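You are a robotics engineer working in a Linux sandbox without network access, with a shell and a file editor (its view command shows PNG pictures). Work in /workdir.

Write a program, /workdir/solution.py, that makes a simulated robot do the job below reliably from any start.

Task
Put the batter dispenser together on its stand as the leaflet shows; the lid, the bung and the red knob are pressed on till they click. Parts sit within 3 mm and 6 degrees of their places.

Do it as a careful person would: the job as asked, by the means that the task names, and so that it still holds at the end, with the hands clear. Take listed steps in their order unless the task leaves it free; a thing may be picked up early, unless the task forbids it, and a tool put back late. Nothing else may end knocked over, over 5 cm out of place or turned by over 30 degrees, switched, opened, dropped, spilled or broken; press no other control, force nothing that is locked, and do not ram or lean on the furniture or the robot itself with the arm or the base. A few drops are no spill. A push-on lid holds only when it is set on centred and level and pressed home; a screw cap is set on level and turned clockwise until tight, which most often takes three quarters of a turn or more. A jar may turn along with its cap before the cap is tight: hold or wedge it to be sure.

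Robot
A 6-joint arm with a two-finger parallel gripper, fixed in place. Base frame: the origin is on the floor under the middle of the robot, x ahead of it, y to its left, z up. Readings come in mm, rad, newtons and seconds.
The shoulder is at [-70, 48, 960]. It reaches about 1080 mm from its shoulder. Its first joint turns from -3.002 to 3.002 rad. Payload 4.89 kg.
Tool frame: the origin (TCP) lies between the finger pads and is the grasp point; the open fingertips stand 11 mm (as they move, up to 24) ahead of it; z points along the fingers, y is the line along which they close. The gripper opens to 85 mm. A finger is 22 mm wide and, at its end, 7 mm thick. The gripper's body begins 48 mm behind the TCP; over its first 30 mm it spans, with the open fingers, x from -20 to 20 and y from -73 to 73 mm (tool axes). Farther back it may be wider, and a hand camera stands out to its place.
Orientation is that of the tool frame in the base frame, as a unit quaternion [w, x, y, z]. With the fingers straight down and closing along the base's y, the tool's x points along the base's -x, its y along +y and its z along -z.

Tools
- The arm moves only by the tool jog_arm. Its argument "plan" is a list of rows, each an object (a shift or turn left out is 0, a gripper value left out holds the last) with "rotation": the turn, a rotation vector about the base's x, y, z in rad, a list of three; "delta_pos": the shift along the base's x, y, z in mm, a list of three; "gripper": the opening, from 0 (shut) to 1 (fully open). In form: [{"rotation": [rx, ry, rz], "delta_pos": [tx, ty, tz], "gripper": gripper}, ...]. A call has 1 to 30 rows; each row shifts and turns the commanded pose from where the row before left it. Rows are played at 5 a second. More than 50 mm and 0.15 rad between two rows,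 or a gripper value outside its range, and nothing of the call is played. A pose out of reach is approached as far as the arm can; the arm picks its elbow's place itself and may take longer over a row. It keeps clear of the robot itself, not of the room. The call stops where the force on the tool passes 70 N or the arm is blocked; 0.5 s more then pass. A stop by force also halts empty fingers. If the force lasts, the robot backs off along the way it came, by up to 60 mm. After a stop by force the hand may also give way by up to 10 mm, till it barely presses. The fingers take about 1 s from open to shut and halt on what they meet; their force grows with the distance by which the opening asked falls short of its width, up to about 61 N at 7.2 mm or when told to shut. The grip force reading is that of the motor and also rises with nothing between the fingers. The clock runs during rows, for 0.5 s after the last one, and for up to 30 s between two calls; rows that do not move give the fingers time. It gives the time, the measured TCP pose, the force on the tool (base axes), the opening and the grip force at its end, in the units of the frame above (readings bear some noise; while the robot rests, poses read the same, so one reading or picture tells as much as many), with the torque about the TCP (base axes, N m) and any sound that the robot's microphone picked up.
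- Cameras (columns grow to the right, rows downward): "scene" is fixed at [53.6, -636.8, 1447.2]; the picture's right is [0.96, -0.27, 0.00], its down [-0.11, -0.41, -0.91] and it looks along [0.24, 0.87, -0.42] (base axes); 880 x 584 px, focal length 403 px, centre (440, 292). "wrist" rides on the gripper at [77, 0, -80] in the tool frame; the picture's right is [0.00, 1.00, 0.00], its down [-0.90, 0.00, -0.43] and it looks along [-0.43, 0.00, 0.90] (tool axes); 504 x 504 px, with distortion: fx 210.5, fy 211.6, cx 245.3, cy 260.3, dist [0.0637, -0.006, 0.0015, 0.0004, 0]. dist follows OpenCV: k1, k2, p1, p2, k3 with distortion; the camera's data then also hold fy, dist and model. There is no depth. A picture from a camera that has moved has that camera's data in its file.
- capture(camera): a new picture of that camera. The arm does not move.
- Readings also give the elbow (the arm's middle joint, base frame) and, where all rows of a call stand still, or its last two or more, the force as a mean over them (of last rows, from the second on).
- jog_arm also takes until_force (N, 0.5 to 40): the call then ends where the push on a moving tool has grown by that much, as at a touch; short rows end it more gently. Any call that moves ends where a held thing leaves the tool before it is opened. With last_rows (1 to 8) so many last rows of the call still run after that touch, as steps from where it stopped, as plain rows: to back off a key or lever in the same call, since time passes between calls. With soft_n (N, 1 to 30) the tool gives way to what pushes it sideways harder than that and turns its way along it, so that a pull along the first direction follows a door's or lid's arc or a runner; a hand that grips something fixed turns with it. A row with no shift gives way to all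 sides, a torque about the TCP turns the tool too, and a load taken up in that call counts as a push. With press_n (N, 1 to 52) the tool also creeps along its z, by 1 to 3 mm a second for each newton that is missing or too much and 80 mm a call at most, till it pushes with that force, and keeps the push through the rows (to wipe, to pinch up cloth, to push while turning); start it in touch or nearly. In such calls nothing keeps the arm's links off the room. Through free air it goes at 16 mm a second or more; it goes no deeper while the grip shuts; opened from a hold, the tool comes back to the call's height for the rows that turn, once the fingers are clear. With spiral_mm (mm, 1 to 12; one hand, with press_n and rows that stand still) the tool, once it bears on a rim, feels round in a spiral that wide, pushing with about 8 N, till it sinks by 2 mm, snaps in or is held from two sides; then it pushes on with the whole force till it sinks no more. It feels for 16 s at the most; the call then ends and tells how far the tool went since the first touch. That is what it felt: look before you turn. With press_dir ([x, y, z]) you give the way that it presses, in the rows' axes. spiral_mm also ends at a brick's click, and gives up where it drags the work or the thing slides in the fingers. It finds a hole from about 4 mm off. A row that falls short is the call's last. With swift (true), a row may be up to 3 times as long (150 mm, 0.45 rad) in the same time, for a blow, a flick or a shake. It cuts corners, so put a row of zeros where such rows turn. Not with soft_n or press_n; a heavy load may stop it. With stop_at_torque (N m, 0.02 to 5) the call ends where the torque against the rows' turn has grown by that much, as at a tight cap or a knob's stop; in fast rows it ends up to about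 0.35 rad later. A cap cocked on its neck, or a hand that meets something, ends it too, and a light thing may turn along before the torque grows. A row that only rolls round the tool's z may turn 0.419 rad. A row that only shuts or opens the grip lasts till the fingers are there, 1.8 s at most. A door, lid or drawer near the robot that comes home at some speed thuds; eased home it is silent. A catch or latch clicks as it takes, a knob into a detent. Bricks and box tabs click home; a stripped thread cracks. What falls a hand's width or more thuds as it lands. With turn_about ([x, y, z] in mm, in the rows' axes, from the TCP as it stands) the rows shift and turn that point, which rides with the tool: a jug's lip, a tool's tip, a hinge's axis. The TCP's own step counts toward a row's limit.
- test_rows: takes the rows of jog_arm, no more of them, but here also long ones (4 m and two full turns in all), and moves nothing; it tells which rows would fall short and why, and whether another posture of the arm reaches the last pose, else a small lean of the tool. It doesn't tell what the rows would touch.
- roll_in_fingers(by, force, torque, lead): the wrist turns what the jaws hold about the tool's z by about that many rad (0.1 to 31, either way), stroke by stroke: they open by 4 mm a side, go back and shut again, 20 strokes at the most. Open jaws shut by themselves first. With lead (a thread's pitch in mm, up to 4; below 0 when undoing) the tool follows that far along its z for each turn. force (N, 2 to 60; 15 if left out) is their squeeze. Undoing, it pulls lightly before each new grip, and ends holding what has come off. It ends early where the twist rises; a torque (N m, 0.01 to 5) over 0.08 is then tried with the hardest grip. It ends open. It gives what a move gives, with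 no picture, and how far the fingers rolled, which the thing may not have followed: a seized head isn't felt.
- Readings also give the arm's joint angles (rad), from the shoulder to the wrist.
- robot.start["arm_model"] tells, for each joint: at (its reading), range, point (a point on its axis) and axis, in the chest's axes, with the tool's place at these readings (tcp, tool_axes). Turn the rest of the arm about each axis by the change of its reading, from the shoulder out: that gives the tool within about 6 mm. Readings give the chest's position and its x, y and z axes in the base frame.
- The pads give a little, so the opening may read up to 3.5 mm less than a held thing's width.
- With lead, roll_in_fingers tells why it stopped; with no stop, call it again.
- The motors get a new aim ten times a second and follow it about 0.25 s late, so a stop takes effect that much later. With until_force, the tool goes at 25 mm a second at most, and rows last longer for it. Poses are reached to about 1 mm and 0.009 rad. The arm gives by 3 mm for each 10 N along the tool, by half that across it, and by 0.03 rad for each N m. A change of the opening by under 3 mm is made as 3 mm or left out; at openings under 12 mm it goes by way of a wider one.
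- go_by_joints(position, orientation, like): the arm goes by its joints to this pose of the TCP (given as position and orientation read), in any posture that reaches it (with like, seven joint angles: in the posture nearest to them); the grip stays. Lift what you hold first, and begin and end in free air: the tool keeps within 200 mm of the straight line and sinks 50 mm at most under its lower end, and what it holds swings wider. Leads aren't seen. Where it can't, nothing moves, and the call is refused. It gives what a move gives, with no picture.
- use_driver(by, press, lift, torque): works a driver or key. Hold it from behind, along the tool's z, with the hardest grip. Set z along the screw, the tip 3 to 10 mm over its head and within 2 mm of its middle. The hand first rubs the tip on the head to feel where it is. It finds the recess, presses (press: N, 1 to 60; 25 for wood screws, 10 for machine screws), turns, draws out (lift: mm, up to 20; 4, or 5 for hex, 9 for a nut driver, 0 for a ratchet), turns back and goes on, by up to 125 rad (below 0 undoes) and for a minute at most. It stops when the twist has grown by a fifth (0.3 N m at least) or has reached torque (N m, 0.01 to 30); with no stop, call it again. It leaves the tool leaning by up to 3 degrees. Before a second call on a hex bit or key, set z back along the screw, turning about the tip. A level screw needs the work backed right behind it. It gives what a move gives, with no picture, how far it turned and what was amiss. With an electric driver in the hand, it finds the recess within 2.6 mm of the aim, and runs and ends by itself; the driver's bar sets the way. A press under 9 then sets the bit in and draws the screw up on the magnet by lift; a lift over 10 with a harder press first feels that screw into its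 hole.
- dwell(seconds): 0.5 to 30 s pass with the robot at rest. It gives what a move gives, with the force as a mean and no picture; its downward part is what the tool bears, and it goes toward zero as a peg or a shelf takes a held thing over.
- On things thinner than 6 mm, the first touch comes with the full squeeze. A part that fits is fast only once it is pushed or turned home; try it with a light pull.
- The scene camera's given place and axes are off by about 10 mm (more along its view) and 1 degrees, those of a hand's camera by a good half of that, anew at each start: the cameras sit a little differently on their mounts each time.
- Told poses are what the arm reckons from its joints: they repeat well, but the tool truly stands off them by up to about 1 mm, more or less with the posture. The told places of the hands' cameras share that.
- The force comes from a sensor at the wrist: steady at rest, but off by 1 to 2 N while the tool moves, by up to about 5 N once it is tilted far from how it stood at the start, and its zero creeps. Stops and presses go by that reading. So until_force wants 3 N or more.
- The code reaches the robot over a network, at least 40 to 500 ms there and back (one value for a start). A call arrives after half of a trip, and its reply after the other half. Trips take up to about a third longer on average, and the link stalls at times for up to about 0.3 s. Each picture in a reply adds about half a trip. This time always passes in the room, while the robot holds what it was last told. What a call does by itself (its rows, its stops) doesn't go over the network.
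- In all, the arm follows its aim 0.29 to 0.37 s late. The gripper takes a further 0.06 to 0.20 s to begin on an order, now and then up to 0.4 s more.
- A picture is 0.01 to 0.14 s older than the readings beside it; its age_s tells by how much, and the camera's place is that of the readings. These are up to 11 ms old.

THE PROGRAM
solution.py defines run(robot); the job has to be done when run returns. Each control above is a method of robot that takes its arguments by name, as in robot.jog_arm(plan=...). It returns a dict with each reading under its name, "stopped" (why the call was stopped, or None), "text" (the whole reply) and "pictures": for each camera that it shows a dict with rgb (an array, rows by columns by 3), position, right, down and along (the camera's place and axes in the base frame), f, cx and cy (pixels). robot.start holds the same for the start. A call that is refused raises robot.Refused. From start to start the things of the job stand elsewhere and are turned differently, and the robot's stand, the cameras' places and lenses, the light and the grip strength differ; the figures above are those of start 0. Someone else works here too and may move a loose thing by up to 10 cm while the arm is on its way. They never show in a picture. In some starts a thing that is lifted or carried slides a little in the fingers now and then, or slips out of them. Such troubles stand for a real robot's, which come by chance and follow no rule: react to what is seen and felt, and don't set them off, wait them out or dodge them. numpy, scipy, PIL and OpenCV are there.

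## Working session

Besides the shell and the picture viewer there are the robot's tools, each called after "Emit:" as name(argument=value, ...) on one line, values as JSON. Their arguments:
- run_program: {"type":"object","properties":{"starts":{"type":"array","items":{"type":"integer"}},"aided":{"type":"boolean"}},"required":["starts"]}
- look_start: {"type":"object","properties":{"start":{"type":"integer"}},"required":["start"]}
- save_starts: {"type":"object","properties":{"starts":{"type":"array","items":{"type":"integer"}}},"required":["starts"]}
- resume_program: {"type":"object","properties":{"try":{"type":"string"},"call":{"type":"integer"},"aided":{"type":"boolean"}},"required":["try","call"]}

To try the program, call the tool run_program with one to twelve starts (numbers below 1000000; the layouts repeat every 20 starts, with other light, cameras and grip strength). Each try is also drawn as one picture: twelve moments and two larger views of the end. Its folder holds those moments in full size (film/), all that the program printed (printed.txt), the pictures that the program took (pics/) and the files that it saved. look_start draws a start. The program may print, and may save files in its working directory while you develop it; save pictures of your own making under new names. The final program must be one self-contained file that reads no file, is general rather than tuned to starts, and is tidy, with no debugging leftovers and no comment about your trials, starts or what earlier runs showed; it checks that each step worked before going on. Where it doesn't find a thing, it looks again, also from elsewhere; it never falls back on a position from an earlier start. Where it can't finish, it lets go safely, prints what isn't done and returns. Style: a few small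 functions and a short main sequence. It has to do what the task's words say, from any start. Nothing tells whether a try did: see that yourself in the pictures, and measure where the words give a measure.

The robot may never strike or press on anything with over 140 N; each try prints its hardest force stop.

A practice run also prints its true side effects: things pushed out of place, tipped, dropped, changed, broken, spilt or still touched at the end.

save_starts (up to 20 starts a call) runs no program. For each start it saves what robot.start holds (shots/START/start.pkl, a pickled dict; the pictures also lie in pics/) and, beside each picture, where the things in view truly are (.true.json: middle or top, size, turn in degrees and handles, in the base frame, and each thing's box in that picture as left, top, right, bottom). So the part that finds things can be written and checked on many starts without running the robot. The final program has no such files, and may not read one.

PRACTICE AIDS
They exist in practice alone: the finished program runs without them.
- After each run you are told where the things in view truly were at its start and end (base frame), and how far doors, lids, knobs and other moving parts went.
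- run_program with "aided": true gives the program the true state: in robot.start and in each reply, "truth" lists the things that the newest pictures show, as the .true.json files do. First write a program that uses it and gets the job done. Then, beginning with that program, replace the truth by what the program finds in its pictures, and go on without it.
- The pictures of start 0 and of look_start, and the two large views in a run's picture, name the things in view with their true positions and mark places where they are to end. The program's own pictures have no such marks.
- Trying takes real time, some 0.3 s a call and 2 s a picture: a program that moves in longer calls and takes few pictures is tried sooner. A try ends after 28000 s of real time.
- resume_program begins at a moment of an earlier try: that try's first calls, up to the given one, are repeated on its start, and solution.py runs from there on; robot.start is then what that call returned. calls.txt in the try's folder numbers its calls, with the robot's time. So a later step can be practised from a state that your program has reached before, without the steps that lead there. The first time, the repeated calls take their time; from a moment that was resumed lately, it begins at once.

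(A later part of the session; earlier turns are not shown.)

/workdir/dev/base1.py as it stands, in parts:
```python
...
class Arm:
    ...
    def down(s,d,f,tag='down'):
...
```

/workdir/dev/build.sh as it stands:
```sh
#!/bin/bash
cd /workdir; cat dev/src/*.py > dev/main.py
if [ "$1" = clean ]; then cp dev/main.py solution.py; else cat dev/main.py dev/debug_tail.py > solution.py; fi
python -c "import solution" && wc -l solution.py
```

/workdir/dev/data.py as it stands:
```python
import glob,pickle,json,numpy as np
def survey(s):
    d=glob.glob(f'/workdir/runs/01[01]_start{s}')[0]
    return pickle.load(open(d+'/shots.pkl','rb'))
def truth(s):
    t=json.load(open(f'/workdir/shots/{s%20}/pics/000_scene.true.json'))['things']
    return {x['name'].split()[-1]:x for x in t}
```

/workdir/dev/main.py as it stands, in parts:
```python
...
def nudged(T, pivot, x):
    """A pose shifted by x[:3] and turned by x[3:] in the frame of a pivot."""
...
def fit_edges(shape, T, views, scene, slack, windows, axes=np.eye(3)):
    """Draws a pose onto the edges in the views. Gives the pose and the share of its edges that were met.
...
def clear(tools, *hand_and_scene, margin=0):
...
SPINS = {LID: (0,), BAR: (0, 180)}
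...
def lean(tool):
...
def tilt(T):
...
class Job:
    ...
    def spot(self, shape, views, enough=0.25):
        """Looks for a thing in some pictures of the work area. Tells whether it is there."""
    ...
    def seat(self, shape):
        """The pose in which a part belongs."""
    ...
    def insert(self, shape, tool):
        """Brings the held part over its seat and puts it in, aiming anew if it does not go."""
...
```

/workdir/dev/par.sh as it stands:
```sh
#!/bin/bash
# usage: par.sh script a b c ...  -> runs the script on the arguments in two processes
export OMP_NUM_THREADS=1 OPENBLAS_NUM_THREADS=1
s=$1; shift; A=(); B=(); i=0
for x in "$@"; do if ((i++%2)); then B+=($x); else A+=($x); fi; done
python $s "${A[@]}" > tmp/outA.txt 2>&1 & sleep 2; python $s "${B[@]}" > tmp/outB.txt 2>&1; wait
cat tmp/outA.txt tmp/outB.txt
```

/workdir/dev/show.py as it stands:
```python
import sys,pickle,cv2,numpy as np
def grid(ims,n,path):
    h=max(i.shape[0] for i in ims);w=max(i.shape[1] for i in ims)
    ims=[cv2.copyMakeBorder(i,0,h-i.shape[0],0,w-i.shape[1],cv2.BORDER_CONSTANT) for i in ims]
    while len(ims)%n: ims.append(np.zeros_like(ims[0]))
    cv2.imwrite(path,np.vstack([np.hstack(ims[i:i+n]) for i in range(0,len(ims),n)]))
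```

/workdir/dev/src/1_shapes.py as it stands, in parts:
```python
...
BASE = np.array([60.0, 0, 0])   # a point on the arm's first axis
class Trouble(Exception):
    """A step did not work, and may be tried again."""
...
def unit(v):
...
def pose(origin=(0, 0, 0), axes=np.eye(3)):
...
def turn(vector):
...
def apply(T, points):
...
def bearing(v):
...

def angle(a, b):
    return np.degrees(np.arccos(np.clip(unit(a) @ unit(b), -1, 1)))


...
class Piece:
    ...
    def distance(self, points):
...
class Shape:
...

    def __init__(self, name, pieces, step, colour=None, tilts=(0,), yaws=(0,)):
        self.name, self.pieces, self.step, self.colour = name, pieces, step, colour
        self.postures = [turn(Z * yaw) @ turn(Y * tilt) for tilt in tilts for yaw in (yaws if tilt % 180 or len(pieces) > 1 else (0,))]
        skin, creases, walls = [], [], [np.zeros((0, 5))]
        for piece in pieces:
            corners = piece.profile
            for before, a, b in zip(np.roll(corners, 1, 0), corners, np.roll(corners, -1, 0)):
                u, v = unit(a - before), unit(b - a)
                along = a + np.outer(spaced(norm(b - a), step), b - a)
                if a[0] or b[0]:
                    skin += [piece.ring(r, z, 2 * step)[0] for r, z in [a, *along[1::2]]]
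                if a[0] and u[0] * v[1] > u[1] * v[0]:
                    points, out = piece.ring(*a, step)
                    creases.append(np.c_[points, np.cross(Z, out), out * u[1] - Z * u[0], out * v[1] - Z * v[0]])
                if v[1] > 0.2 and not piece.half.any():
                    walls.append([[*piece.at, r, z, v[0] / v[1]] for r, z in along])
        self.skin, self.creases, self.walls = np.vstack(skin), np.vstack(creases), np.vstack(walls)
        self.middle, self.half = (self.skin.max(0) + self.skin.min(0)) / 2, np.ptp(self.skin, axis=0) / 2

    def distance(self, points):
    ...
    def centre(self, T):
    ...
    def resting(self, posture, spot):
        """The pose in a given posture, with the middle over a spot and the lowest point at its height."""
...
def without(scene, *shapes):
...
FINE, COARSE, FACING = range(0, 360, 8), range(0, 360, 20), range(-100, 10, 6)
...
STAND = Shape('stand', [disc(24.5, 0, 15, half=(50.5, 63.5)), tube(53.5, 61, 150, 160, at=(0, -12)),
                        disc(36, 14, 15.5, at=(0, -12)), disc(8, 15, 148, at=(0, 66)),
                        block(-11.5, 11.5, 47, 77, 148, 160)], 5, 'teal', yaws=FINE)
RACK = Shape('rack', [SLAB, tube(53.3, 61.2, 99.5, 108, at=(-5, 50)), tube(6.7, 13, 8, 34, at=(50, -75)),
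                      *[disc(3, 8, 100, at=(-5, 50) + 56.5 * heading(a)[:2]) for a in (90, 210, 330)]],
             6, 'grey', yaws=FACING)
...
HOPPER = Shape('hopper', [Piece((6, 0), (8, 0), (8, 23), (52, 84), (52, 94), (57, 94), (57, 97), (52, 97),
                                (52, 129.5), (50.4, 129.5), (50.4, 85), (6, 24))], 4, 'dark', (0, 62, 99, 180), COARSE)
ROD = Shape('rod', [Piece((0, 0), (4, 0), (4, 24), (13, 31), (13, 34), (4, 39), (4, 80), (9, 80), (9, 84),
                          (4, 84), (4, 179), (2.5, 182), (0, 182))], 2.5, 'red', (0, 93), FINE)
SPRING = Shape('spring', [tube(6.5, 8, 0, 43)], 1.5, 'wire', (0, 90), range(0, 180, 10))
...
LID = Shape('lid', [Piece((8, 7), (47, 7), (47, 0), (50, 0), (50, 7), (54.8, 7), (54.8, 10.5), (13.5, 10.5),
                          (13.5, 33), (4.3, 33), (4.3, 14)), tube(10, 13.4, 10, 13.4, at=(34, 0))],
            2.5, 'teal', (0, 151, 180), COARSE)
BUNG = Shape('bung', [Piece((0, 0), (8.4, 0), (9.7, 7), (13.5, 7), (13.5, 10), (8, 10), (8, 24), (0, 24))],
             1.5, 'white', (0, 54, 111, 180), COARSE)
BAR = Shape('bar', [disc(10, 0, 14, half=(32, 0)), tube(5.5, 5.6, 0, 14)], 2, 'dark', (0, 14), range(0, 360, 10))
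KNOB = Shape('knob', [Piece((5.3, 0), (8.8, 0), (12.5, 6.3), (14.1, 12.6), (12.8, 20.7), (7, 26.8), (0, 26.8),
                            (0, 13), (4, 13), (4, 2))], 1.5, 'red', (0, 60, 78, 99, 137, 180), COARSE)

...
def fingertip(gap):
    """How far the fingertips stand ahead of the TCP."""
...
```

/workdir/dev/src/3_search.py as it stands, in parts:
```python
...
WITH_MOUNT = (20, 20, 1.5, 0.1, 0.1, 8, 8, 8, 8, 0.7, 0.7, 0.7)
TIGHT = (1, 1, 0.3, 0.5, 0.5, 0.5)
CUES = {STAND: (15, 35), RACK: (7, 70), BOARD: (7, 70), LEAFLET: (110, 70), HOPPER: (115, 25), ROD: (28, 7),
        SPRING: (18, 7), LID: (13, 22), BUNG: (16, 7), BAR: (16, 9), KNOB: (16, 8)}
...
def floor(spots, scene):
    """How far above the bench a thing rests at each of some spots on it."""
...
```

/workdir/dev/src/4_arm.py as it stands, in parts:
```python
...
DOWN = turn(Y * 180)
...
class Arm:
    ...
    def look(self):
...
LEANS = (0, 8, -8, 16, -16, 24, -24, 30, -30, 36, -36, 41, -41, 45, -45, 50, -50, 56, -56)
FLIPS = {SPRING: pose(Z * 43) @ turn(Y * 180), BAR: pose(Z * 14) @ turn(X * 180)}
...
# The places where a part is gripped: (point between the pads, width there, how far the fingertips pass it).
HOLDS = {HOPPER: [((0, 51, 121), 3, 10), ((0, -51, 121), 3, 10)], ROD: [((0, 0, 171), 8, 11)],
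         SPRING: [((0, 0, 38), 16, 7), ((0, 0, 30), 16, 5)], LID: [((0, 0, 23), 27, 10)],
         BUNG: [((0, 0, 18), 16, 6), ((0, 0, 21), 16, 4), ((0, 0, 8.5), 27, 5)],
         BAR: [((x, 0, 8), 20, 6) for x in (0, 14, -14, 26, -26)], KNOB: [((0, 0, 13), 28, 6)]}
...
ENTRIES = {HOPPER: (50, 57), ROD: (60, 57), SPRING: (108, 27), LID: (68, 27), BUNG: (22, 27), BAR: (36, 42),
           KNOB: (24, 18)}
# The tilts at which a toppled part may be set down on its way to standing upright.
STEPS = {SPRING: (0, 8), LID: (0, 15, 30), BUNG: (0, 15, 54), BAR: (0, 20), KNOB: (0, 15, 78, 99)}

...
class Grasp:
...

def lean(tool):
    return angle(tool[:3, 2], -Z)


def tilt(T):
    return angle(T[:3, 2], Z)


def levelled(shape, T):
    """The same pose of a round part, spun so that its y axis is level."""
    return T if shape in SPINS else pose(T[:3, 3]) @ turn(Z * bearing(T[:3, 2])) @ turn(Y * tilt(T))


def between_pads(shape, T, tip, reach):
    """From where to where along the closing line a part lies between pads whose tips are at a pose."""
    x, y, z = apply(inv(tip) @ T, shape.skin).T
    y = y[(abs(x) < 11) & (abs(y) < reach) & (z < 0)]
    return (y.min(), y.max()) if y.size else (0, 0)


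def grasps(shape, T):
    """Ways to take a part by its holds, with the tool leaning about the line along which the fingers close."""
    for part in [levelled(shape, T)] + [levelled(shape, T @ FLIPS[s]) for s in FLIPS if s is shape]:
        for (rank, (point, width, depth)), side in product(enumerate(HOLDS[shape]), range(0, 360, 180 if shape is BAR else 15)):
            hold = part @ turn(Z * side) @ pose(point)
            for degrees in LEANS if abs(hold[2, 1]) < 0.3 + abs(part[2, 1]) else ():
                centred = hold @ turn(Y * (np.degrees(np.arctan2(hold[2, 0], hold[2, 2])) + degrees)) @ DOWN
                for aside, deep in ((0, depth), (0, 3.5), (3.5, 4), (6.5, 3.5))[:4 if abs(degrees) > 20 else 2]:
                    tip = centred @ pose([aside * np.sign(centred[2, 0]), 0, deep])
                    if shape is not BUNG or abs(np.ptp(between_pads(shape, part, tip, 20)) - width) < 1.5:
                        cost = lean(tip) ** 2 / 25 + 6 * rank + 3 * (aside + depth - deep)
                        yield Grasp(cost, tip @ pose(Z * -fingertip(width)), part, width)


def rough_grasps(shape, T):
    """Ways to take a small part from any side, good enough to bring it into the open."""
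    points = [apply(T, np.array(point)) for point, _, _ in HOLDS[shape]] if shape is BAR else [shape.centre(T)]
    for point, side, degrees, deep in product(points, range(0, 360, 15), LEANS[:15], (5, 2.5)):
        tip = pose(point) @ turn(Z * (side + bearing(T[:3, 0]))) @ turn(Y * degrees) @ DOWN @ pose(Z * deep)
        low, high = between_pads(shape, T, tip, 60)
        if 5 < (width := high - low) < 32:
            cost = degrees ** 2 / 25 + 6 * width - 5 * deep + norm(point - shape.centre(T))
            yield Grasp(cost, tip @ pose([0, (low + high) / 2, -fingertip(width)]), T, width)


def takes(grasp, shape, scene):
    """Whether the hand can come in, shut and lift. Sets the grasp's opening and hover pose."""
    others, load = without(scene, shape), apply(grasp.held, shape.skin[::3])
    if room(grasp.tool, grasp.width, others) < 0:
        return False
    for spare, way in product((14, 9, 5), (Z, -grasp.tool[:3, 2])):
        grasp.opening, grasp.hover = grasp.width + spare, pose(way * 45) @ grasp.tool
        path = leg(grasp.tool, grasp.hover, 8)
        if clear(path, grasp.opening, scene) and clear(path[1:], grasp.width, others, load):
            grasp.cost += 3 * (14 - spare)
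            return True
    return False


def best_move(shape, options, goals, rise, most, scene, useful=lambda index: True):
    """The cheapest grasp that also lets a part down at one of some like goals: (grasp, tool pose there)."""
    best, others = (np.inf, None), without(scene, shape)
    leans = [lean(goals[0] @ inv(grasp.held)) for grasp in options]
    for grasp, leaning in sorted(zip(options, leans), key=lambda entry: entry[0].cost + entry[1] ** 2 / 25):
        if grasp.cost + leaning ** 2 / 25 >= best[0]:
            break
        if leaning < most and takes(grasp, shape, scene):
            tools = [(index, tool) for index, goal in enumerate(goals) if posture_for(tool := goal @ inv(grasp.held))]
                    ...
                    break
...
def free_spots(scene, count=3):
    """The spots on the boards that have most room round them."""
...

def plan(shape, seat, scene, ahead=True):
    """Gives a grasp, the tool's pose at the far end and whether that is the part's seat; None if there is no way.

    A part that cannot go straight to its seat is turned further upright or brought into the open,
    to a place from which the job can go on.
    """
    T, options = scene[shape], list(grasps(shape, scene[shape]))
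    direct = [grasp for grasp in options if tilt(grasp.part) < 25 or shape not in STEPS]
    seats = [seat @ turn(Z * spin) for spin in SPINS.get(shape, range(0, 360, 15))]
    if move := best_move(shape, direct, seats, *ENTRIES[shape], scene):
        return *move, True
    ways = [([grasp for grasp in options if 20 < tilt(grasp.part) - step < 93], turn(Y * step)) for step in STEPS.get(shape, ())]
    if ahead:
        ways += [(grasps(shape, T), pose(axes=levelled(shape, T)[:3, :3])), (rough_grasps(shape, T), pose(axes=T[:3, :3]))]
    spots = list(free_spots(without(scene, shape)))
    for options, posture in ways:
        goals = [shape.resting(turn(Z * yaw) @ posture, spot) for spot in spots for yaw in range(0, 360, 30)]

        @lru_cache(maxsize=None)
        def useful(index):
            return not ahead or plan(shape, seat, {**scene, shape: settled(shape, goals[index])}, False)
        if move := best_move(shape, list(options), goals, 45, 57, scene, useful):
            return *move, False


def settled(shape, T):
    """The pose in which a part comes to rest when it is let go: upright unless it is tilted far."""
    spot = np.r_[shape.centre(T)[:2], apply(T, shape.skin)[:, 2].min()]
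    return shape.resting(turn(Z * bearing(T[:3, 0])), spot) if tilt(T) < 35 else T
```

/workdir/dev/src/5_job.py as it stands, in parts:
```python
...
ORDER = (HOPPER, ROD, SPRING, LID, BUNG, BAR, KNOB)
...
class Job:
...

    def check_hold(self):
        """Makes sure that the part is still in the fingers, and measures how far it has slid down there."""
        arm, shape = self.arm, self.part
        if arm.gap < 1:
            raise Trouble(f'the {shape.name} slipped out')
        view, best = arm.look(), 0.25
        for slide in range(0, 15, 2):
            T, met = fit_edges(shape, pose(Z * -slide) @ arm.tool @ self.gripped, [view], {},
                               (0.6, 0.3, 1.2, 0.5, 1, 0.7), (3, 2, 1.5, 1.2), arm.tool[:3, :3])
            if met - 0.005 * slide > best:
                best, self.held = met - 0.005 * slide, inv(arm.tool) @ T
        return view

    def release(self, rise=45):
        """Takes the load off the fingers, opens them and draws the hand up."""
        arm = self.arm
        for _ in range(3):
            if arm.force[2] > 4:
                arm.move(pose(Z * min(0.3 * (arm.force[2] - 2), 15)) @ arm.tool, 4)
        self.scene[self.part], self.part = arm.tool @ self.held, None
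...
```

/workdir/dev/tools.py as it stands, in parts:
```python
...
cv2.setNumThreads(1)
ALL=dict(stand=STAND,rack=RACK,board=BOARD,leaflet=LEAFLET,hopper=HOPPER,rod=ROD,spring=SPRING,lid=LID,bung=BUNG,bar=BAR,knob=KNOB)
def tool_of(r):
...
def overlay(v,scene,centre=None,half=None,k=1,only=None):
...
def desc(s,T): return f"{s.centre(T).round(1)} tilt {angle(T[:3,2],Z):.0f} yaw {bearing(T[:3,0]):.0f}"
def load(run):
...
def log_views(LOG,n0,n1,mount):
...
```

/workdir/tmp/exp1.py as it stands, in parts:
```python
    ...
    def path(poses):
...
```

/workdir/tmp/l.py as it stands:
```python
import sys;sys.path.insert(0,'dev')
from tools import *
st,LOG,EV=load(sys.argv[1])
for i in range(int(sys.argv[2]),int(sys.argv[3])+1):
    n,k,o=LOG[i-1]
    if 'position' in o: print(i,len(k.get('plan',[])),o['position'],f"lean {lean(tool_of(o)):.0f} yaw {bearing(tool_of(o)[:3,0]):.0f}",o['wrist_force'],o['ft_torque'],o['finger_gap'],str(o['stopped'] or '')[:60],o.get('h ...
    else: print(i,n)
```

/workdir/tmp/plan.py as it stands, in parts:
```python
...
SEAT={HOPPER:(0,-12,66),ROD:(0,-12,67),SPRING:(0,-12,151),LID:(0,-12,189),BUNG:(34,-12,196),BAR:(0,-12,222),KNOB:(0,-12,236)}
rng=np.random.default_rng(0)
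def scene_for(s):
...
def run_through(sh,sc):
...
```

```bash
cd /workdir && python - <<'E'
p='dev/src/4_arm.py';s=open(p).read()
a=s.index('    for point, side, degrees, deep in product(points');b=s.index('def takes(')
s=s[:a]+'''    for point, side, pitch, roll in product(points, range(0, 360, 15), LEANS[:15], (0, 12, -12, 22, -22)):
        centred = pose(point) @ turn(Z * (side + bearing(T[:3, 0]))) @ turn(Y * pitch) @ turn(X * roll) @ DOWN
        for deep in (4, 1.5):
            low, high = between_pads(shape, T, centred @ pose(Z * deep), 60)
            if 5 < (width := high - low) < 32:
                cost = pitch ** 2 / 25 + 3 * abs(roll) + 6 * width - 5 * deep + norm(point - shape.centre(T))
                yield Grasp(cost, centred @ pose([0, (low + high) / 2, deep - fingertip(width)]), T, width)


'''+s[b:]
open(p,'w').write(s)
E
time dev/par.sh tmp/plan.py 3 10 4 8 2 | tail -30
```

```text
3 bar [0>0 L16/16 w30+14 c194 6s]
4 spring [90>0 L45/45 w16+14 c111 1s] bar [0>0 L45/45 w20+5 c159 2s]
2 spring [90>0 L45/45 w16+14 c111 1s] knob [137>137 L16/16 w28+14 c10 2s] [137>78 L30/29 w28+14 c36 0s] [78>0 L41/37 w28+14 c67 0s]
10 bar [0>0 L30/30 w30+14 c232 6s] knob [180>180 L16/16 w28+14 c10 5s] [180>99 L30/51 w28+14 c36 1s] [99>15 L41/43 w28+14 c67 0s]
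8 bar [31>31 L8/8 w24+14 c142 3s]
real	0m21.790s
user	0m35.659s
sys	0m0.291s
```

```bash
cd /workdir && cat > dev/debug_tail.py <<'E'


# ======== development only ========
import pickle as _pk, time as _time, traceback as _tb
_LOG, _EV, _TXT, _print, _M = [], [], [], print, []
def print(*a): _TXT.append(f"\n  !#{len(_LOG)} " + ' '.join(map(str, a))[-700:] + ' ')
def _say(t): _TXT.append(t + ' ')
class _Rec:
    def __init__(s, r): s.r, s.start, s.Refused, s.t, s.truth = r, r.start, r.Refused, 0, {}
    def __getattr__(s, n):
        def call(**k):
            o = getattr(s.r, n)(**k); _LOG.append((n, k, {a: b for a, b in o.items() if a != 'text'})); s.t = o.get('time', s.t)
            if o.get('heard'): _say(f"<{o['heard']}>")
            if 'press_n' in k: _say(f"<spiral #{len(_LOG)}>")
            if o.get('stopped') and 'until_force' not in k: _say(f"<#{len(_LOG)} {o['stopped'][:50]}>")
            if 'truth' in o: s.truth = {x['name'].split()[-1]: x for x in o['truth']}
            return o
        return call
def _err(job, sh):
    t, T = job.arm.robot.truth.get(sh.name), job.scene.get(sh)
    if T is None: return 'none'
    return f"t{tilt(T):.0f}" + (f"/{t['tilt']} e{norm(sh.centre(T) - t['centre']):.1f}" if t else '')
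def _wrap(name):
    f = getattr(Job, name)
    def g(self, *a, **k):
        n0 = len(_LOG); sh = a[0] if a and isinstance(a[0], Shape) else self.part; _M.clear()
        if name == 'assemble': _say(f"\n{sh.name}#{n0}:")
        if name == 'pick': _say(f"P({tilt(a[1].part):.0f} L{lean(a[1].tool):.0f} w{a[1].width:.0f}+{a[1].opening - a[1].width:.0f})")
        if name == 'set_down': _say(f"D({tilt(a[0] @ self.held):.0f} L{lean(a[0]):.0f})")
        if name == 'review': _say('review')
        try: r = f(self, *a, **k)
        finally:
            _EV.append(dict(name=name, shape=sh and sh.name, n0=n0, n1=len(_LOG), mount=self.arm.mount, held=self.held, gripped=self.gripped, part=self.part and self.part.name, tool=self.arm.tool,
                            scene={s.name: T for s, T in self.scene.items()}, bounds={s.name: T for s, T in self.bounds.items()}, area=np.packbits(self.area), done=[s.name for s in self.done]))
        best = max([m for n, m in _M if sh and n == sh.name] + [0])
        if name == 'locate': _say(f"loc({_err(self, sh)} m{best})")
        if name == 'spot' and (not r or best < 33): _say(f"spot({sh.name} m{best})")
        if name == 'inspect': _say(f"insp({'ok' if r else 'BAD'} {_err(self, sh)} m{best} {(inv(self.seat(sh)) @ sh.centre(self.scene[sh]).tolist().__add__([1]))[:3].__sub__(sh.middle).round(1)}" + (f" y{bearing((inv(self.seat(sh)) @ self.scene[sh])[:3, 0]):.0f})" if sh in SPINS else ')'))
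        if name == 'check_hold':
            d = sh.centre(self.held) - sh.centre(self.gripped); t = self.arm.robot.truth.get(sh.name)
            e = norm(sh.centre(self.arm.tool @ self.held) - t['centre']) if t else 0
            _say(f"h{best}" + (f"(slid {norm(d):.1f} e{e:.1f})" if norm(d) > 1.5 or e > 1.5 else ''))
        if name == 'lower': _say(f"low({'' if r else 'NO '}{self.arm.tool[2, 3] - a[1][2, 3]:.1f})")
        return r
    setattr(Job, name, g)
def _merit(name):
    f = globals()[name]
    def g(*a, **k):
        n = len(_M); r = f(*a, **k); del _M[n:]; _M.append((a[0].name, round(r[1] * 100))); return r
    globals()[name] = g
for _n in ('fit_edges', 'fit', 'refit', 'search'): _merit(_n)
for _n in ('locate', 'inspect', 'spot', 'calibrate', 'check_hold', 'pick', 'insert', 'lower', 'set_down', 'review', 'assemble'): _wrap(_n)
_run = run
def run(robot):
    rec = _Rec(robot)
    try: _run(rec)
    except Exception: print(_tb.format_exc())
    _pk.dump((robot.start, _LOG, _EV), open('log.pkl', 'wb'))
    _say(f't={rec.t} cpu={_time.process_time():.0f}')
    open('dbg.txt', 'w').write(''.join(_TXT) + '\n'); _print(_TXT[-2].strip()[-200:])
E
dev/build.sh
```

```text
1205 solution.py
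```

Emit:
run_program(starts=[51,46,53], aided=true)

```text
start 51: the program ran to its end; ended at 782 s after 268 calls; force stops 0; side effects: none; picture: runs/019_start51/film.png
truly, at the start (base frame, mm): dispenser stand middle [513.0, 486.0, 815.0], turned -130.0 degrees; batter hopper middle [330.0, 637.0, 814.0], turned -39.0 degrees; valve rod middle [295.0, 505.0, 834.0], turned -39.0 degrees; valve spring middle [588.0, 337.0, 764.0], turned 123.0 degrees; lifting bar middle [178.0, 560.0, 750.0], turned -76.0 degrees; hopper lid middle [720.0, 234.0, 759.0], turned -47.0 degrees; filler bung middle [656.0, 299.0, 755.0], turned 105.0 degrees; red rod knob middle [622.0, 375.0, 756.0], turned 116.0 degrees
truly, at the end (base frame, mm): dispenser stand middle [513.0, 486.0, 815.0], turned -130.0 degrees; batter hopper middle [503.0, 495.0, 866.0], turned -62.0 degrees; valve rod middle [504.0, 495.0, 893.0], turned -65.0 degrees; lifting bar middle [178.0, 560.0, 750.0], turned -76.0 degrees; hopper lid middle [503.0, 495.0, 941.0], turned -125.0 degrees; filler bung middle [603.0, 343.0, 755.0], turned -71.0 degrees; red rod knob middle [622.0, 375.0, 756.0], turned 116.0 degrees; grey prep board middle [635.0, 281.0, 749.0], turned -44.0 degrees
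!#268 Not in place: bung, bar, knob

start 46: the program ran to its end; ended at 808 s after 312 calls; force stops 0; side effects: none; picture: runs/019_start46/film.png
truly, at the start (base frame, mm): dispenser stand middle [542.0, 515.0, 815.0], turned 140.0 degrees; batter hopper middle [392.0, 668.0, 814.0], turned -48.0 degrees; valve rod middle [335.0, 544.0, 834.0], turned -48.0 degrees; valve spring middle [598.0, 383.0, 764.0], turned 32.0 degrees; lifting bar middle [254.0, 587.0, 750.0], turned 93.0 degrees; hopper lid middle [680.0, 330.0, 759.0], turned 143.0 degrees; filler bung middle [593.0, 175.0, 747.0], turned -20.0 degrees; red rod knob middle [568.0, 258.0, 756.0], turned 67.0 degrees; grey prep board middle [358.0, 631.0, 789.0], turned -48.0 degrees
truly, at the end (base frame, mm): dispenser stand middle [542.0, 515.0, 815.0], turned 140.0 degrees; batter hopper middle [550.0, 525.0, 866.0], turned 39.0 degrees; lifting bar middle [550.0, 525.0, 964.0], turned 140.0 degrees; hopper lid middle [550.0, 525.0, 941.0], turned 139.0 degrees; filler bung middle [524.0, 547.0, 943.0], turned -2.0 degrees; red rod knob middle [550.0, 525.0, 985.0], turned -113.0 degrees; leaflet middle [760.0, 752.0, 868.0], turned -41.0 degrees; grey prep board middle [360.0, 632.0, 789.0], turned -48.0 degrees; grey prep board middle [679.0, 325.0, 749.0], turned -45.0 degrees
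!#312 The dispenser is put together.

start 53: the program ran to its end; ended at 926 s after 292 calls; force stops 0; side effects: none; picture: runs/019_start53/film.png
truly, at the start (base frame, mm): dispenser stand middle [499.0, 621.0, 815.0], turned -46.0 degrees; batter hopper middle [348.0, 782.0, 814.0], turned -41.0 degrees; valve rod middle [307.0, 652.0, 834.0], turned -41.0 degrees; valve spring middle [538.0, 465.0, 764.0], turned -54.0 degrees; lifting bar middle [249.0, 683.0, 750.0], turned 14.0 degrees; hopper lid middle [725.0, 442.0, 759.0], turned -51.0 degrees; filler bung middle [579.0, 386.0, 755.0], turned -49.0 degrees; red rod knob middle [714.0, 277.0, 749.0], turned -178.0 degrees; grey prep board middle [319.0, 741.0, 789.0], turned -41.0 degrees; grey prep board middle [641.0, 441.0, 749.0], turned -43.0 degrees
truly, at the end (base frame, mm): dispenser stand middle [499.0, 621.0, 815.0], turned -46.0 degrees; batter hopper middle [490.0, 613.0, 866.0], turned 160.0 degrees; valve rod middle [490.0, 613.0, 893.0], turned -87.0 degrees; lifting bar middle [249.0, 684.0, 750.0], turned 14.0 degrees; hopper lid middle [490.0, 613.0, 941.0], turned -46.0 degrees; filler bung middle [546.0, 331.0, 747.0], turned -60.0 degrees; red rod knob middle [714.0, 277.0, 749.0], turned -178.0 degrees; grey prep board middle [641.0, 441.0, 749.0], turned -43.0 degrees
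!#292 Not in place: bung, bar, knob
```

```bash
cd /workdir; for r in runs/019*; do echo "== $r"; cat $r/dbg.txt; done
```

```text
== runs/019_start46

hopper#21: loc(t0/0 e1.5 m58) P(0 L0 w3+14) h59 h62 low(-0.9) insp(ok t0/0 e0.8 m62 [ 0.2  0.2 -1. ]) 
rod#56: loc(t0/0 e0.7 m61) P(0 L0 w8+14) h66 h65 low(-0.8) insp(ok t0/0 e1.3 m45 [ 0.2 -0.2  0.5]) 
spring#86: loc(t0/0 e1.4 m70) P(0 L0 w16+14) h50(slid 2.4 e2.2) h51(slid 3.4 e3.0) low(-0.4) insp(ok t1/0 e0.9 m53 [ 0.4 -0.3 -0.4]) 
lid#123: loc(t0/0 e1.7 m61) P(0 L0 w27+14) h61 h57(slid 0.3 e1.5) <snap> low(0.3) insp(ok t0/0 e0.7 m69 [ 0.2 -0.9  0.3] y-0) 
bung#159: loc(t110/111 e0.8 m70) P(110 L30 w27+14) h59 D(54 L26) h56 loc(t53/53 e1.1 m44) P(53 L24 w16+14) h56 D(1 L29) h55(slid 0.7 e1.7) loc(t2/0 e0.9 m52) P(2 L0 w16+14) h37 h41 <snap> low(-1.4) insp(ok t0/0 e1.4 m72 [-0.  -0.5  0.5]) 
bar#242: loc(t0/0 e0.9 m71) P(0 L0 w20+14) h63 h48 low(0.3) insp(ok t0/0 e1.1 m74 [0.  0.2 0.2] y-180) 
knob#276: loc(t1/0 e1.3 m72) P(1 L0 w28+14) h73 h75 <snap> low(0.5) insp(ok t1/0 e0.2 m83 [ 0.3 -0.4  0.1]) 
  !#312 The dispenser is put together. t=807.8 cpu=89 
== runs/019_start51

hopper#21: loc(t0/0 e1.0 m65) P(0 L0 w3+14) h67 h63 low(-0.9) insp(ok t0/0 e0.7 m72 [ 0.6 -0.  -0.6]) 
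rod#54: loc(t0/0 e1.1 m62) P(0 L0 w8+14) h76 h72(slid 1.1 e1.6) low(0.4) insp(ok t0/0 e1.7 m60 [-0.1  0.2  0.7]) 
spring#85: loc(t0/0 e0.7 m77) P(0 L8 w16+14) h51(slid 1.8 e1.6) h50 low(-0.2) insp(ok t1/0 e1.0 m56 [-0.2  0.  -0.2]) 
lid#122: loc(t0/0 e1.5 m70) P(0 L0 w27+14) h65(slid 0.7 e1.6) h57 <snap> low(-0.0) insp(ok t0/0 e1.3 m73 [-0.5 -0.6  0.3] y5) 
bung#154: loc(t1/0 e1.2 m45) P(1 L1 w16+14) h43 <thud> <#174 stopped in row 5: the held thing left the tool; th> 
  !#174 the arm stopped on its way (stopped in row 5: the held thing left the tool; the commanded pose is now the measured one) review loc(t179/180 e1.8 m67) 
  !#197 no way to take the bung review loc(t179/180 e1.8 m66) 
  !#220 no way to take the bung review loc(t180/180 e1.7 m67) 
  !#243 no way to take the bung review loc(t180/180 e1.9 m67) 
  !#267 no way to take the bung 
  !#268 the bung could not be put in 
  !#268 Not in place: bung, bar, knob t=781.5 cpu=1439 
== runs/019_start53

hopper#21: loc(t0/0 e1.1 m63) P(0 L0 w3+14) <#38 stopped in row 5: the held thing left the tool; th> 
  !#38 the hopper slipped out review loc(t0/0 e1.0 m64) P(0 L0 w3+14) h72 h63 low(-0.9) insp(ok t0/0 e1.0 m70 [-0.1  0.3 -1.1]) 
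rod#85: loc(t0/0 e0.7 m54) P(0 L0 w8+14) h76 h70 low(0.2) insp(ok t0/0 e1.1 m56 [ 0.2 -0.4  0.4]) 
spring#116: loc(t0/0 e1.0 m79) P(0 L0 w16+14) h50(slid 2.2 e2.5) h54(slid 1.7 e2.2) low(-0.3) insp(ok t0/0 e0.6 m56 [ 0.4 -1.1 -0.5]) 
lid#154: loc(t0/0 e1.0 m66) P(0 L0 w27+14) h59 h56 <snap> low(0.2) insp(ok t0/0 e0.4 m67 [ 0.4 -0.3  0.1] y0) 
bung#190: loc(t2/0 e0.6 m71) P(2 L1 w16+14) <#205 stopped in row 6: the held thing left the tool; th> 
  !#205 the bung slipped out review loc(t179/180 e1.0 m72) 
  !#227 no way to take the bung review loc(t180/180 e1.0 m72) 
  !#247 no way to take the bung review loc(t179/180 e0.9 m73) 
  !#270 no way to take the bung review loc(t179/180 e0.9 m71) 
  !#291 no way to take the bung 
  !#292 the bung could not be put in 
  !#292 Not in place: bung, bar, knob t=925.6 cpu=1707 
```

View /workdir/runs/019_start46/film.png

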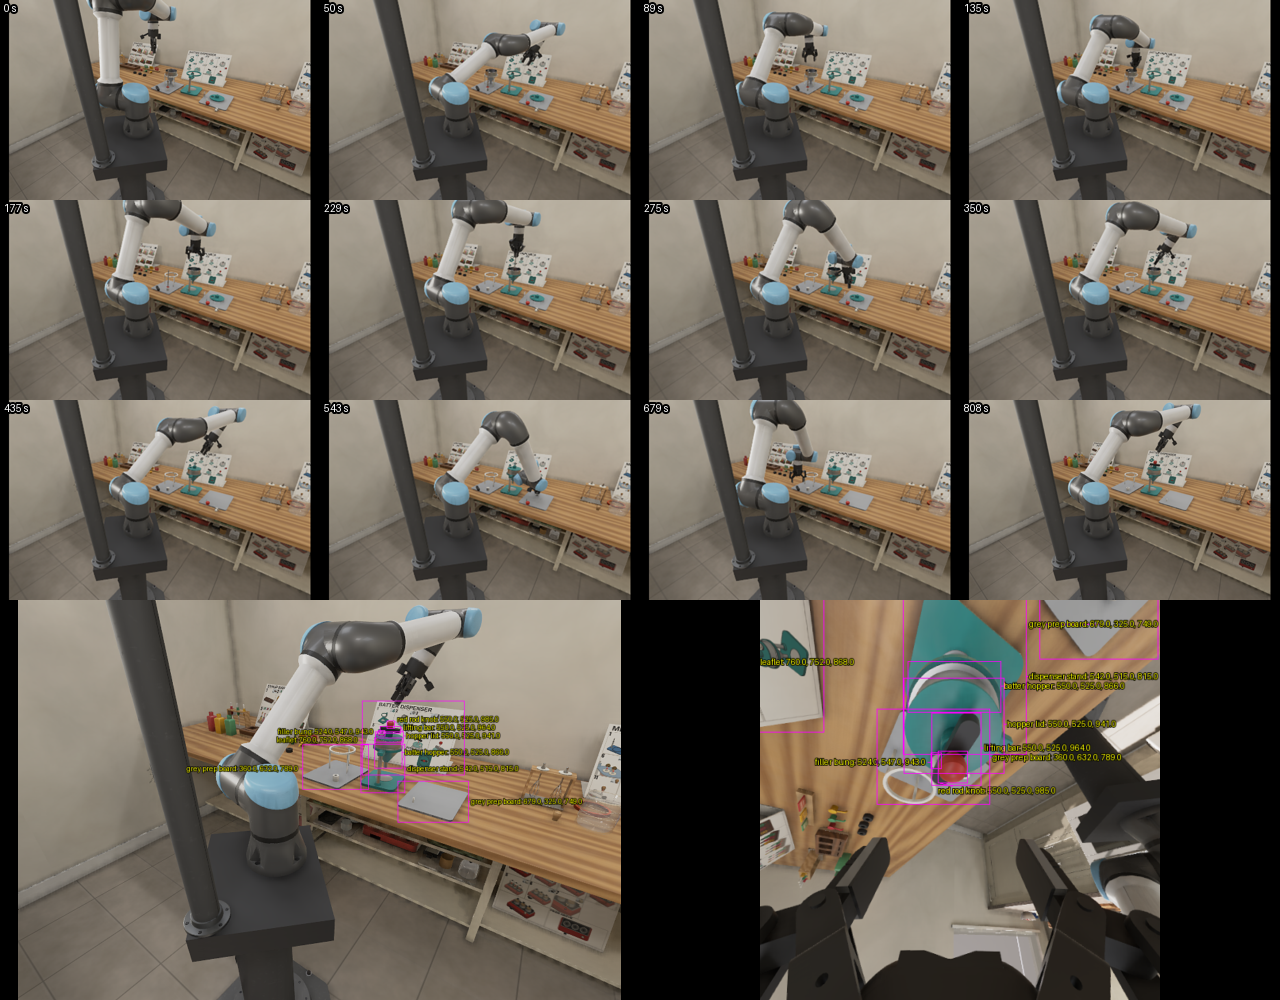

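```bash
cd /workdir && python tmp/l.py 019_start51 169 174; python tmp/l.py 019_start53 36 38;  python tmp/l.py 019_start53 203 205; cat > tmp/q.py <<'E'
import sys;sys.path.insert(0,'dev')
from tools import *
st,LOG,EV=load('019_start51')
for e in EV:
    if e['shape']=='lid' and e['name'] in('locate','check_hold','lower','inspect'):
        T=e['scene'].get('lid'); T=e['tool']@e['held'] if T is None else T
        tr=[x for i in range(e['n1']) for x in LOG[i][2].get('truth',[]) if x['name'].endswith('lid')][-1]
        print(e['name'],e['n1'],desc(LID,T),round(bearing(T[:3,0]),1),tr['yaw'],'stand',round(bearing(e['scene']['stand'][:3,0]),1))
        if e['name']=='locate': V=log_views(LOG,e['n0'],e['n1'],e['mount']);ims=[overlay(v,{LID:T},LID.centre(T),80,2.5) for v in V[-4:]]
        if e['name']=='check_hold': ims+=[overlay(v,{LID:T},LID.centre(T),130,200/130) for v in log_views(LOG,e['n0'],e['n1'],e['mount'])]
grid([cv2.resize(i,(400,400)) for i in ims],3,'tmp/o.png')
E
python tmp/q.py
```

```text
169 13 [656.7, 298.9, 780.2] lean 1 yaw 103 [0.6, -0.3, 0.5] [0.03, 0.1, 0.02] 30.5  
170 2 [656.7, 298.9, 780.3] lean 1 yaw 103 [0.1, -0.4, 0.6] [0.04, 0.04, 0.03] 16.8  
171 6 [656.3, 299.0, 825.0] lean 1 yaw 103 [0.5, -0.3, -0.2] [0.03, 0.09, 0.01] 16.8  
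172 capture
173 8 [655.9, 298.9, 1039.9] lean 1 yaw 103 [0.2, -0.2, -0.4] [0.02, 0.04, 0.0] 16.8  
174 16 [603.4, 350.4, 1039.3] lean 1 yaw 138 [0.6, -0.7, -0.4] [0.09, 0.08, 0.02] 0.0 stopped in row 5: the held thing left the tool; the commande thud
36 2 [397.9, 769.2, 883.9] lean 0 yaw 76 [-1.2, -0.1, 1.4] [-0.14, -0.05, 0.01] 3.7  
37 18 [397.6, 769.3, 896.0] lean 1 yaw 75 [-0.9, -0.1, -2.7] [-0.02, -0.22, 0.01] 3.7  
38 5 [398.1, 769.6, 929.8] lean 0 yaw 76 [-0.6, 0.4, -0.2] [-0.05, -0.06, 0.0] 0.0 stopped in row 5: the held thing left the tool; the commande 
203 13 [578.4, 385.9, 779.5] lean 2 yaw 61 [-1.3, -0.1, 0.3] [0.04, -0.16, 0.02] 29.9  
204 2 [578.3, 385.9, 779.6] lean 1 yaw 62 [-1.2, 0.0, 0.4] [0.04, -0.13, 0.02] 16.7  
205 6 [578.1, 385.3, 824.6] lean 1 yaw 61 [-0.8, 0.0, 0.2] [0.0, -0.08, 0.01] 0.0 stopped in row 6: the held thing left the tool; the commande 
locate 130 [719.9 233.8 760.5] tilt 0 yaw -47 -47.4 -47.0 stand -129.9
check_hold 138 [721.3 234.  805.5] tilt 0 yaw -47 -47.2 -47.0 stand -129.9
check_hold 142 [ 504.8  492.2 1008.8] tilt 0 yaw -130 -130.3 -126.0 stand -129.9
lower 145 [504.2 494.1 941.4] tilt 0 yaw -130 -130.1 -125.0 stand -129.9
inspect 154 [503.7 494.1 941.7] tilt 0 yaw -125 -125.1 -125.0 stand -129.9
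```

View /workdir/tmp/o.png

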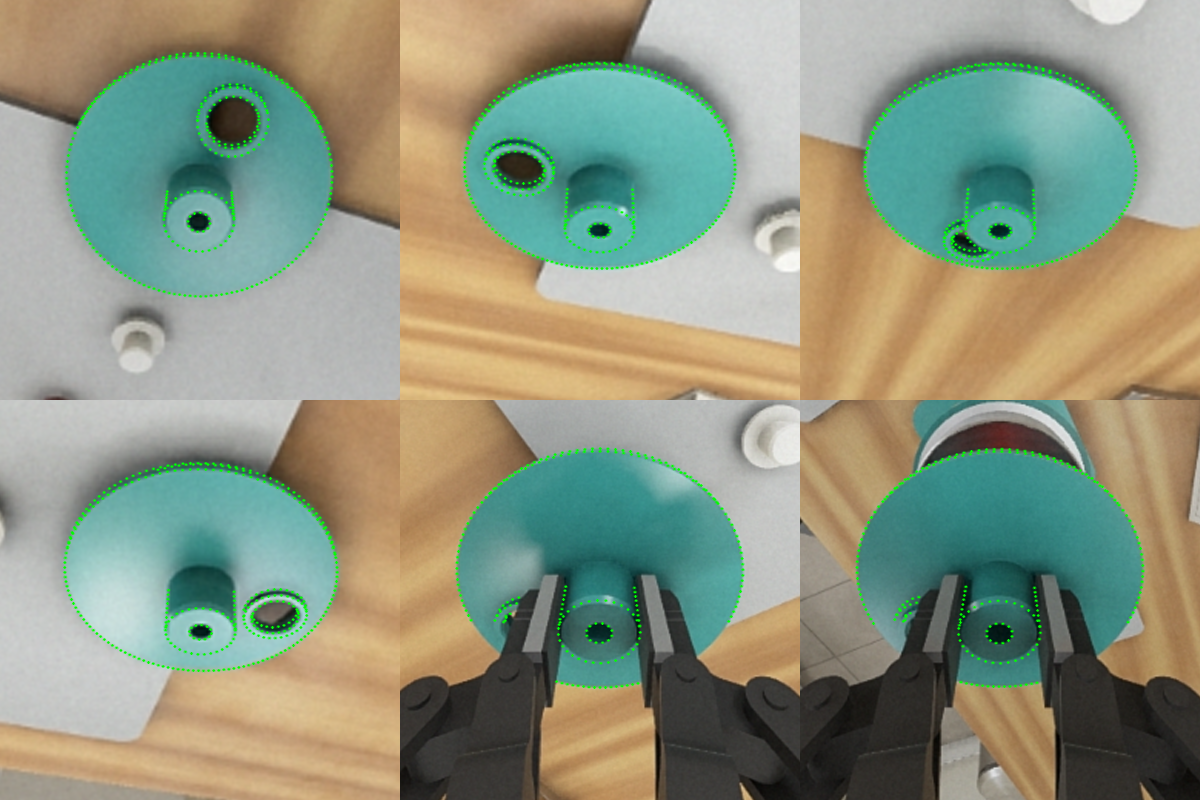

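```bash
cd /workdir && cat > tmp/slides.py <<'E'
import sys;sys.path.insert(0,'dev')
from tools import *
for run in sys.argv[1:]:
  for d in sorted(glob.glob(f'runs/{run}*/log.pkl')):
    st,LOG,EV=pickle.load(open(d,'rb'));prev=None
    for e in EV:
        if e['name']=='locate': prev=None
        if e['name']=='check_hold' and e['n1']>e['n0']:
            t=[x for x in LOG[e['n1']-1][2].get('truth',[]) if x['name'].split()[-1]==e['shape']]
            if not t: continue
            t=t[0];tool=e['tool'];c=apply(inv(tool),np.array(t['centre']));P=tool@e.get('gripped',e['held'])
            cur=(c,t['tilt']-tilt(P),(t['yaw']-bearing(tool[:3,0])),lean(tool))
            if prev is not None and abs(cur[3]-prev[3])<3:
                dy=(cur[2]-prev[2]+180)%360-180
                if norm(cur[0]-prev[0])>2 or abs(cur[1]-prev[1])>2 or abs(dy)>2: print(d[5:16],e['n1'],e['shape'],(cur[0]-prev[0]).round(1),'dtilt',round(cur[1]-prev[1]),'dyaw',round(dy))
            elif prev is None and abs(cur[1])>2.5: print(d[5:16],e['n1'],e['shape'],'first tilt',round(cur[1]))
            prev=cur
E
python tmp/slides.py 013 016 017 018 019
```

```text
017_start43 42 hopper [ 0.1 -0.   6.9] dtilt 1 dyaw -1
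017_start43 114 spring first tilt -3
017_start43 118 spring [ 0.  -0.2  0. ] dtilt 0 dyaw -12
017_start43 122 spring [0.4 0.  0. ] dtilt 4 dyaw 0
018_start42 129 spring first tilt 178
018_start44 112 spring [-0.3 -0.3 -0.9] dtilt 179 dyaw -15
018_start44 163 spring first tilt 179
018_start44 208 spring first tilt 179
018_start44 275 spring first tilt 178
019_start51 142 lid [ 0.7 -0.6 -0.8] dtilt 0 dyaw 4
019_start53 142 spring [-0.1  0.6 -0.1] dtilt 1 dyaw -11
```

```bash
cd /workdir && python - <<'E'
p='dev/src/1_shapes.py';s=open(p).read()
s=s.replace('''tilts=(0,), yaws=(0,)):
        self.name, self.pieces, self.step, self.colour = name, pieces, step, colour
        self.postures = [turn(Z * yaw) @ turn(Y * tilt) for tilt in tilts for yaw in (yaws if tilt % 180 or len(pieces) > 1 else (0,))]
''','''tilts=(0,), yaws=(0,), rolls=()):
        self.name, self.pieces, self.colour = name, pieces, colour
        self.postures = [turn(Z * yaw) @ turn(lying) for lying in [*np.outer(tilts, Y), *np.outer(rolls, X)]
                         for yaw in (yaws if lying.sum() % 180 or len(pieces) > 1 else (0,))]
''')
s=s.replace("2, 'dark', (0, 14), range(0, 360, 10))","2, 'dark', (0, 14), range(0, 360, 10), (30, 90))")
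s=s.replace("1.5, 'red', (0, 60, 78, 99, 137, 180), COARSE)","1.5, 'red', (0, 60, 78, 99, 118, 137, 180), COARSE)")
s=s.replace('''def angle(a, b):
    return np.degrees(np.arccos(np.clip(unit(a) @ unit(b), -1, 1)))
''','''def tilt(T):
    """How far a part's axis is from upright."""
    return np.degrees(np.arccos(np.clip(T[2, 2], -1, 1)))


def lean(tool):
    """How far the fingers are from pointing straight down."""
    return 180 - tilt(tool)
''')
open(p,'w').write(s)

p='dev/src/4_arm.py';s=open(p).read()
a=s.index('def lean(tool)');b=s.index('def between_pads')
s=s[:a]+'''def like_poses(shape, T):
    """Poses that cannot be told from a part's pose, each tilted about its own y axis if the part is round."""
    poses = [P for P in (T, T @ FLIPS[shape]) if tilt(P) < 100] if shape in FLIPS else [T]
    if shape in SPINS:
        return poses
    return [pose(P[:3, 3]) @ turn(Z * bearing(P[:3, 2])) @ turn(Y * tilt(P)) @ turn(Z * spin)
            for P in poses for spin in range(0, 360, 30 if tilt(P) > 160 else 360)]


'''+s[b:]
a=s.index('def grasps(');b=s.index('def rough_grasps')
s=s[:a]+'''def grasps(shape, T):
    """Ways to take a part by its holds, with the tool leaning about the line along which the fingers close."""
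    for part in like_poses(shape, T):
        sides = (0, 180) if shape is BAR else range(0, 360, 15) if tilt(part) < 25 else (0, 15, 165, 180, 195, 345)
        for (rank, (point, width, depth)), side, degrees in product(enumerate(HOLDS[shape]), sides, LEANS):
            hold = part @ turn(Z * side) @ pose(point)
            centred = hold @ turn(Y * (np.degrees(np.arctan2(hold[2, 0], hold[2, 2])) + degrees)) @ DOWN
            filler_hidden = abs(side - 180) / 3 if shape is LID else 0
            for aside, deep in ((0, depth), (0, 3.5), (3.5, 4), (6.5, 3.5))[:4 if abs(degrees) > 20 else 2]:
                tip = centred @ pose([aside * np.sign(centred[2, 0]), 0, deep])
                if shape is not BUNG or abs(np.ptp(between_pads(shape, part, tip, 20)) - width) < 1.5:
                    cost = lean(tip) ** 2 / 25 + 6 * rank + 3 * (aside + depth - deep) + filler_hidden
                    yield Grasp(cost, tip @ pose(Z * -fingertip(width)), part, width)


'''+s[b:]
s=s.replace("ROD: [((0, 0, 171), 8, 11)],\n         SPRING:","ROD: [((0, 0, z), 8, 11) for z in (171, 140, 120)],\n         SPRING:")
s=s.replace('''# The tilts at which a toppled part may be set down on its way to standing upright.
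STEPS = {SPRING: (0, 8), LID: (0, 15, 30), BUNG: (0, 15, 54), BAR: (0, 20), KNOB: (0, 15, 78, 99)}''','''# The postures in which a toppled part may be set down on its way to standing upright.
STEPS = {SPRING: np.outer((0, 8), Y), LID: np.outer((0,), Y), BUNG: np.outer((0, 15, 54, 111), Y),
         BAR: np.outer((0, 45, -45), X), KNOB: np.outer((0, 15, 78, 99), Y)}''')
a=s.index('def plan(');b=s.index('def settled')
s=s[:a]+'''def plan(shape, seat, scene, ahead=True):
    """Gives a grasp, the tool's pose at the far end and whether that is the part's seat; None if there is no way.

    A part that cannot go straight to its seat is turned further upright or brought into the open,
    to a place from which the job can go on.
    """
    T, others = like_poses(shape, scene[shape])[0], without(scene, shape)
    seats = [seat @ turn(Z * spin) for spin in SPINS.get(shape, range(0, 360, 15))]
    if (tilt(T) < 25 or shape not in STEPS) and (move := best_move(shape, grasps(shape, T), seats, *ENTRIES[shape], scene)):
        return *move, True
    steps = [turn(step) for step in STEPS.get(shape, ()) if 20 < tilt(T) - norm(step) < 93]
    ways = [(grasps, steps), (grasps, [pose(axes=T[:3, :3])]), (rough_grasps, [pose(axes=T[:3, :3]), *steps])]
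    for source, postures in ways[:3 if ahead else 1]:
        for posture in postures:
            goals = [shape.resting(turn(Z * yaw) @ posture, spot) for spot in free_spots(others) for yaw in range(0, 360, 30)]
            goals = [goal for goal in goals if distance(apply(goal, shape.skin) + Z * 9, others, 9).min() > 8]

            @lru_cache(maxsize=None)
            def useful(index):
                after = {**scene, shape: settled(shape, goals[index])}
                return not ahead or useful.cache_info().currsize < 15 and plan(shape, seat, after, False)
            if goals and (move := best_move(shape, source(shape, T), goals, 45, 57, scene, useful)):
                return *move, False


'''+s[b:]
s=s.replace("if tilt(T) < 35 else T","if tilt(T) < 50 else T")
s=s.replace('''    leans = [lean(goals[0] @ inv(grasp.held)) for grasp in options]
    for grasp, leaning in sorted(zip(options, leans), key=lambda entry: entry[0].cost + entry[1] ** 2 / 25):''','''    options = [(grasp, lean(goals[0] @ inv(grasp.held))) for grasp in options]
    for grasp, leaning in sorted(options, key=lambda entry: entry[0].cost + entry[1] ** 2 / 25):''')
open(p,'w').write(s)

p='dev/src/5_job.py';s=open(p).read()
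a=s.index('    def check_hold');b=s.index('    def release')
s=s[:a]+'''    def check_hold(self):
        """Makes sure that the part is still in the fingers, and measures how it has slid and turned there."""
        arm, shape = self.arm, self.part
        if arm.gap < 1:
            raise Trouble(f'the {shape.name} slipped out')
        view, start = arm.look(), arm.tool @ self.gripped
        pads = arm.tool @ pose(Z * (fingertip(arm.gap) - 5))
        ways = [(np.eye(4), np.r_[-Z, 0, 0, 0], range(0, 15, 2)), (pads, np.r_[0, 0, 0, Y], (0, 3, -3, 6, -6)),
                (start, np.r_[0, 0, 0, Z], (0, 4, -4, 8, -8, 12, -12))]
        for pivot, way, amounts in ways[:3 if shape is LID else 2]:
            starts = [nudged(start, pivot, way * amount) for amount in amounts]
            fits = [fit_edges(shape, T, [view], {}, IN_HAND, (3, 2, 1.5, 1.2), arm.tool[:3, :3]) for T in starts]
            best = np.argmax([met - 0.006 * abs(amount) for (_, met), amount in zip(fits, amounts)])
            start, (T, met) = starts[best], fits[best]
        if met > 0.25:
            self.held = inv(arm.tool) @ T
        return view

'''+s[b:]
open(p,'w').write(s)
p='dev/src/3_search.py';s=open(p).read()
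s=s.replace("TIGHT = (1, 1, 0.3, 0.5, 0.5, 0.5)\n","TIGHT, IN_HAND = (1, 1, 0.3, 0.5, 0.5, 0.5), (0.6, 0.3, 1.2, 0.5, 1, 1)\n")
open(p,'w').write(s)
p='dev/tools.py';s=open(p).read()
s=s.replace("ALL=dict(","def angle(a,b): return np.degrees(np.arccos(np.clip(unit(a)@unit(b),-1,1)))\nALL=dict(")
open(p,'w').write(s)
E
grep -n "angle(" dev/src/*.py | head
cat > tmp/drop.py <<'E'
import sys;sys.path.insert(0,'tmp')
from plan import *
POS={HOPPER:[Y*62.5],ROD:[Y*93.4],SPRING:[Y*90],BUNG:[Y*180,Y*111,Y*54],BAR:[X*90,X*180],KNOB:[Y*180,Y*137,Y*99,Y*78],LID:[Y*0]}
for name in sys.argv[1:]:
    sh=ALL[name];rng=np.random.default_rng(1);ok=0;fails=[];moves=[];tmax=0
    for k in range(16):
        s=k+2;sc=scene_for(s)
        for o in ORDER[:ORDER.index(sh)]: sc[o]=sc[STAND]@pose(SEAT[o])
        a=sh.centre(sc.pop(sh));b=sc[STAND][:3,3]
        while 1:
            p=a+(b-a)*rng.uniform(0,1)+rng.normal(0,50,3);p[2]=735;p[2]+=floor(p[None],sc)[0]
            R=turn(Z*rng.uniform(0,360))@turn(POS[sh][k%len(POS[sh])]);T=sh.resting(R,p)
            if distance(apply(T,sh.skin)+Z*1.5,sc,5).min()>0.5: break
        sc[sh]=T;t0=time.time();o=run_through(sh,sc);tmax=max(tmax,time.time()-t0)
        if 'NONE' in o or 'LOOP' in o: fails.append(f"{s}: st{(inv(sc[STAND])@T)[:2,3].round()} rk{(inv(sc[RACK])@T)[:2,3].round()} t{tilt(T):.0f} d{norm((p-BASE)[:2]):.0f}{o}")
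        else: ok+=1;moves.append(o.count('[')+(' F ' not in o))
    print(name,ok,'/16 moves',moves,f'tmax {tmax:.0f}',*fails,sep='\n   ' if fails else ' ',flush=True)
E
time dev/par.sh tmp/drop.py hopper rod spring bung bar knob lid
```

```text
Still running in the background as job /tmp/bash_jobs.1000/025532d5433a (pid 5153).
```

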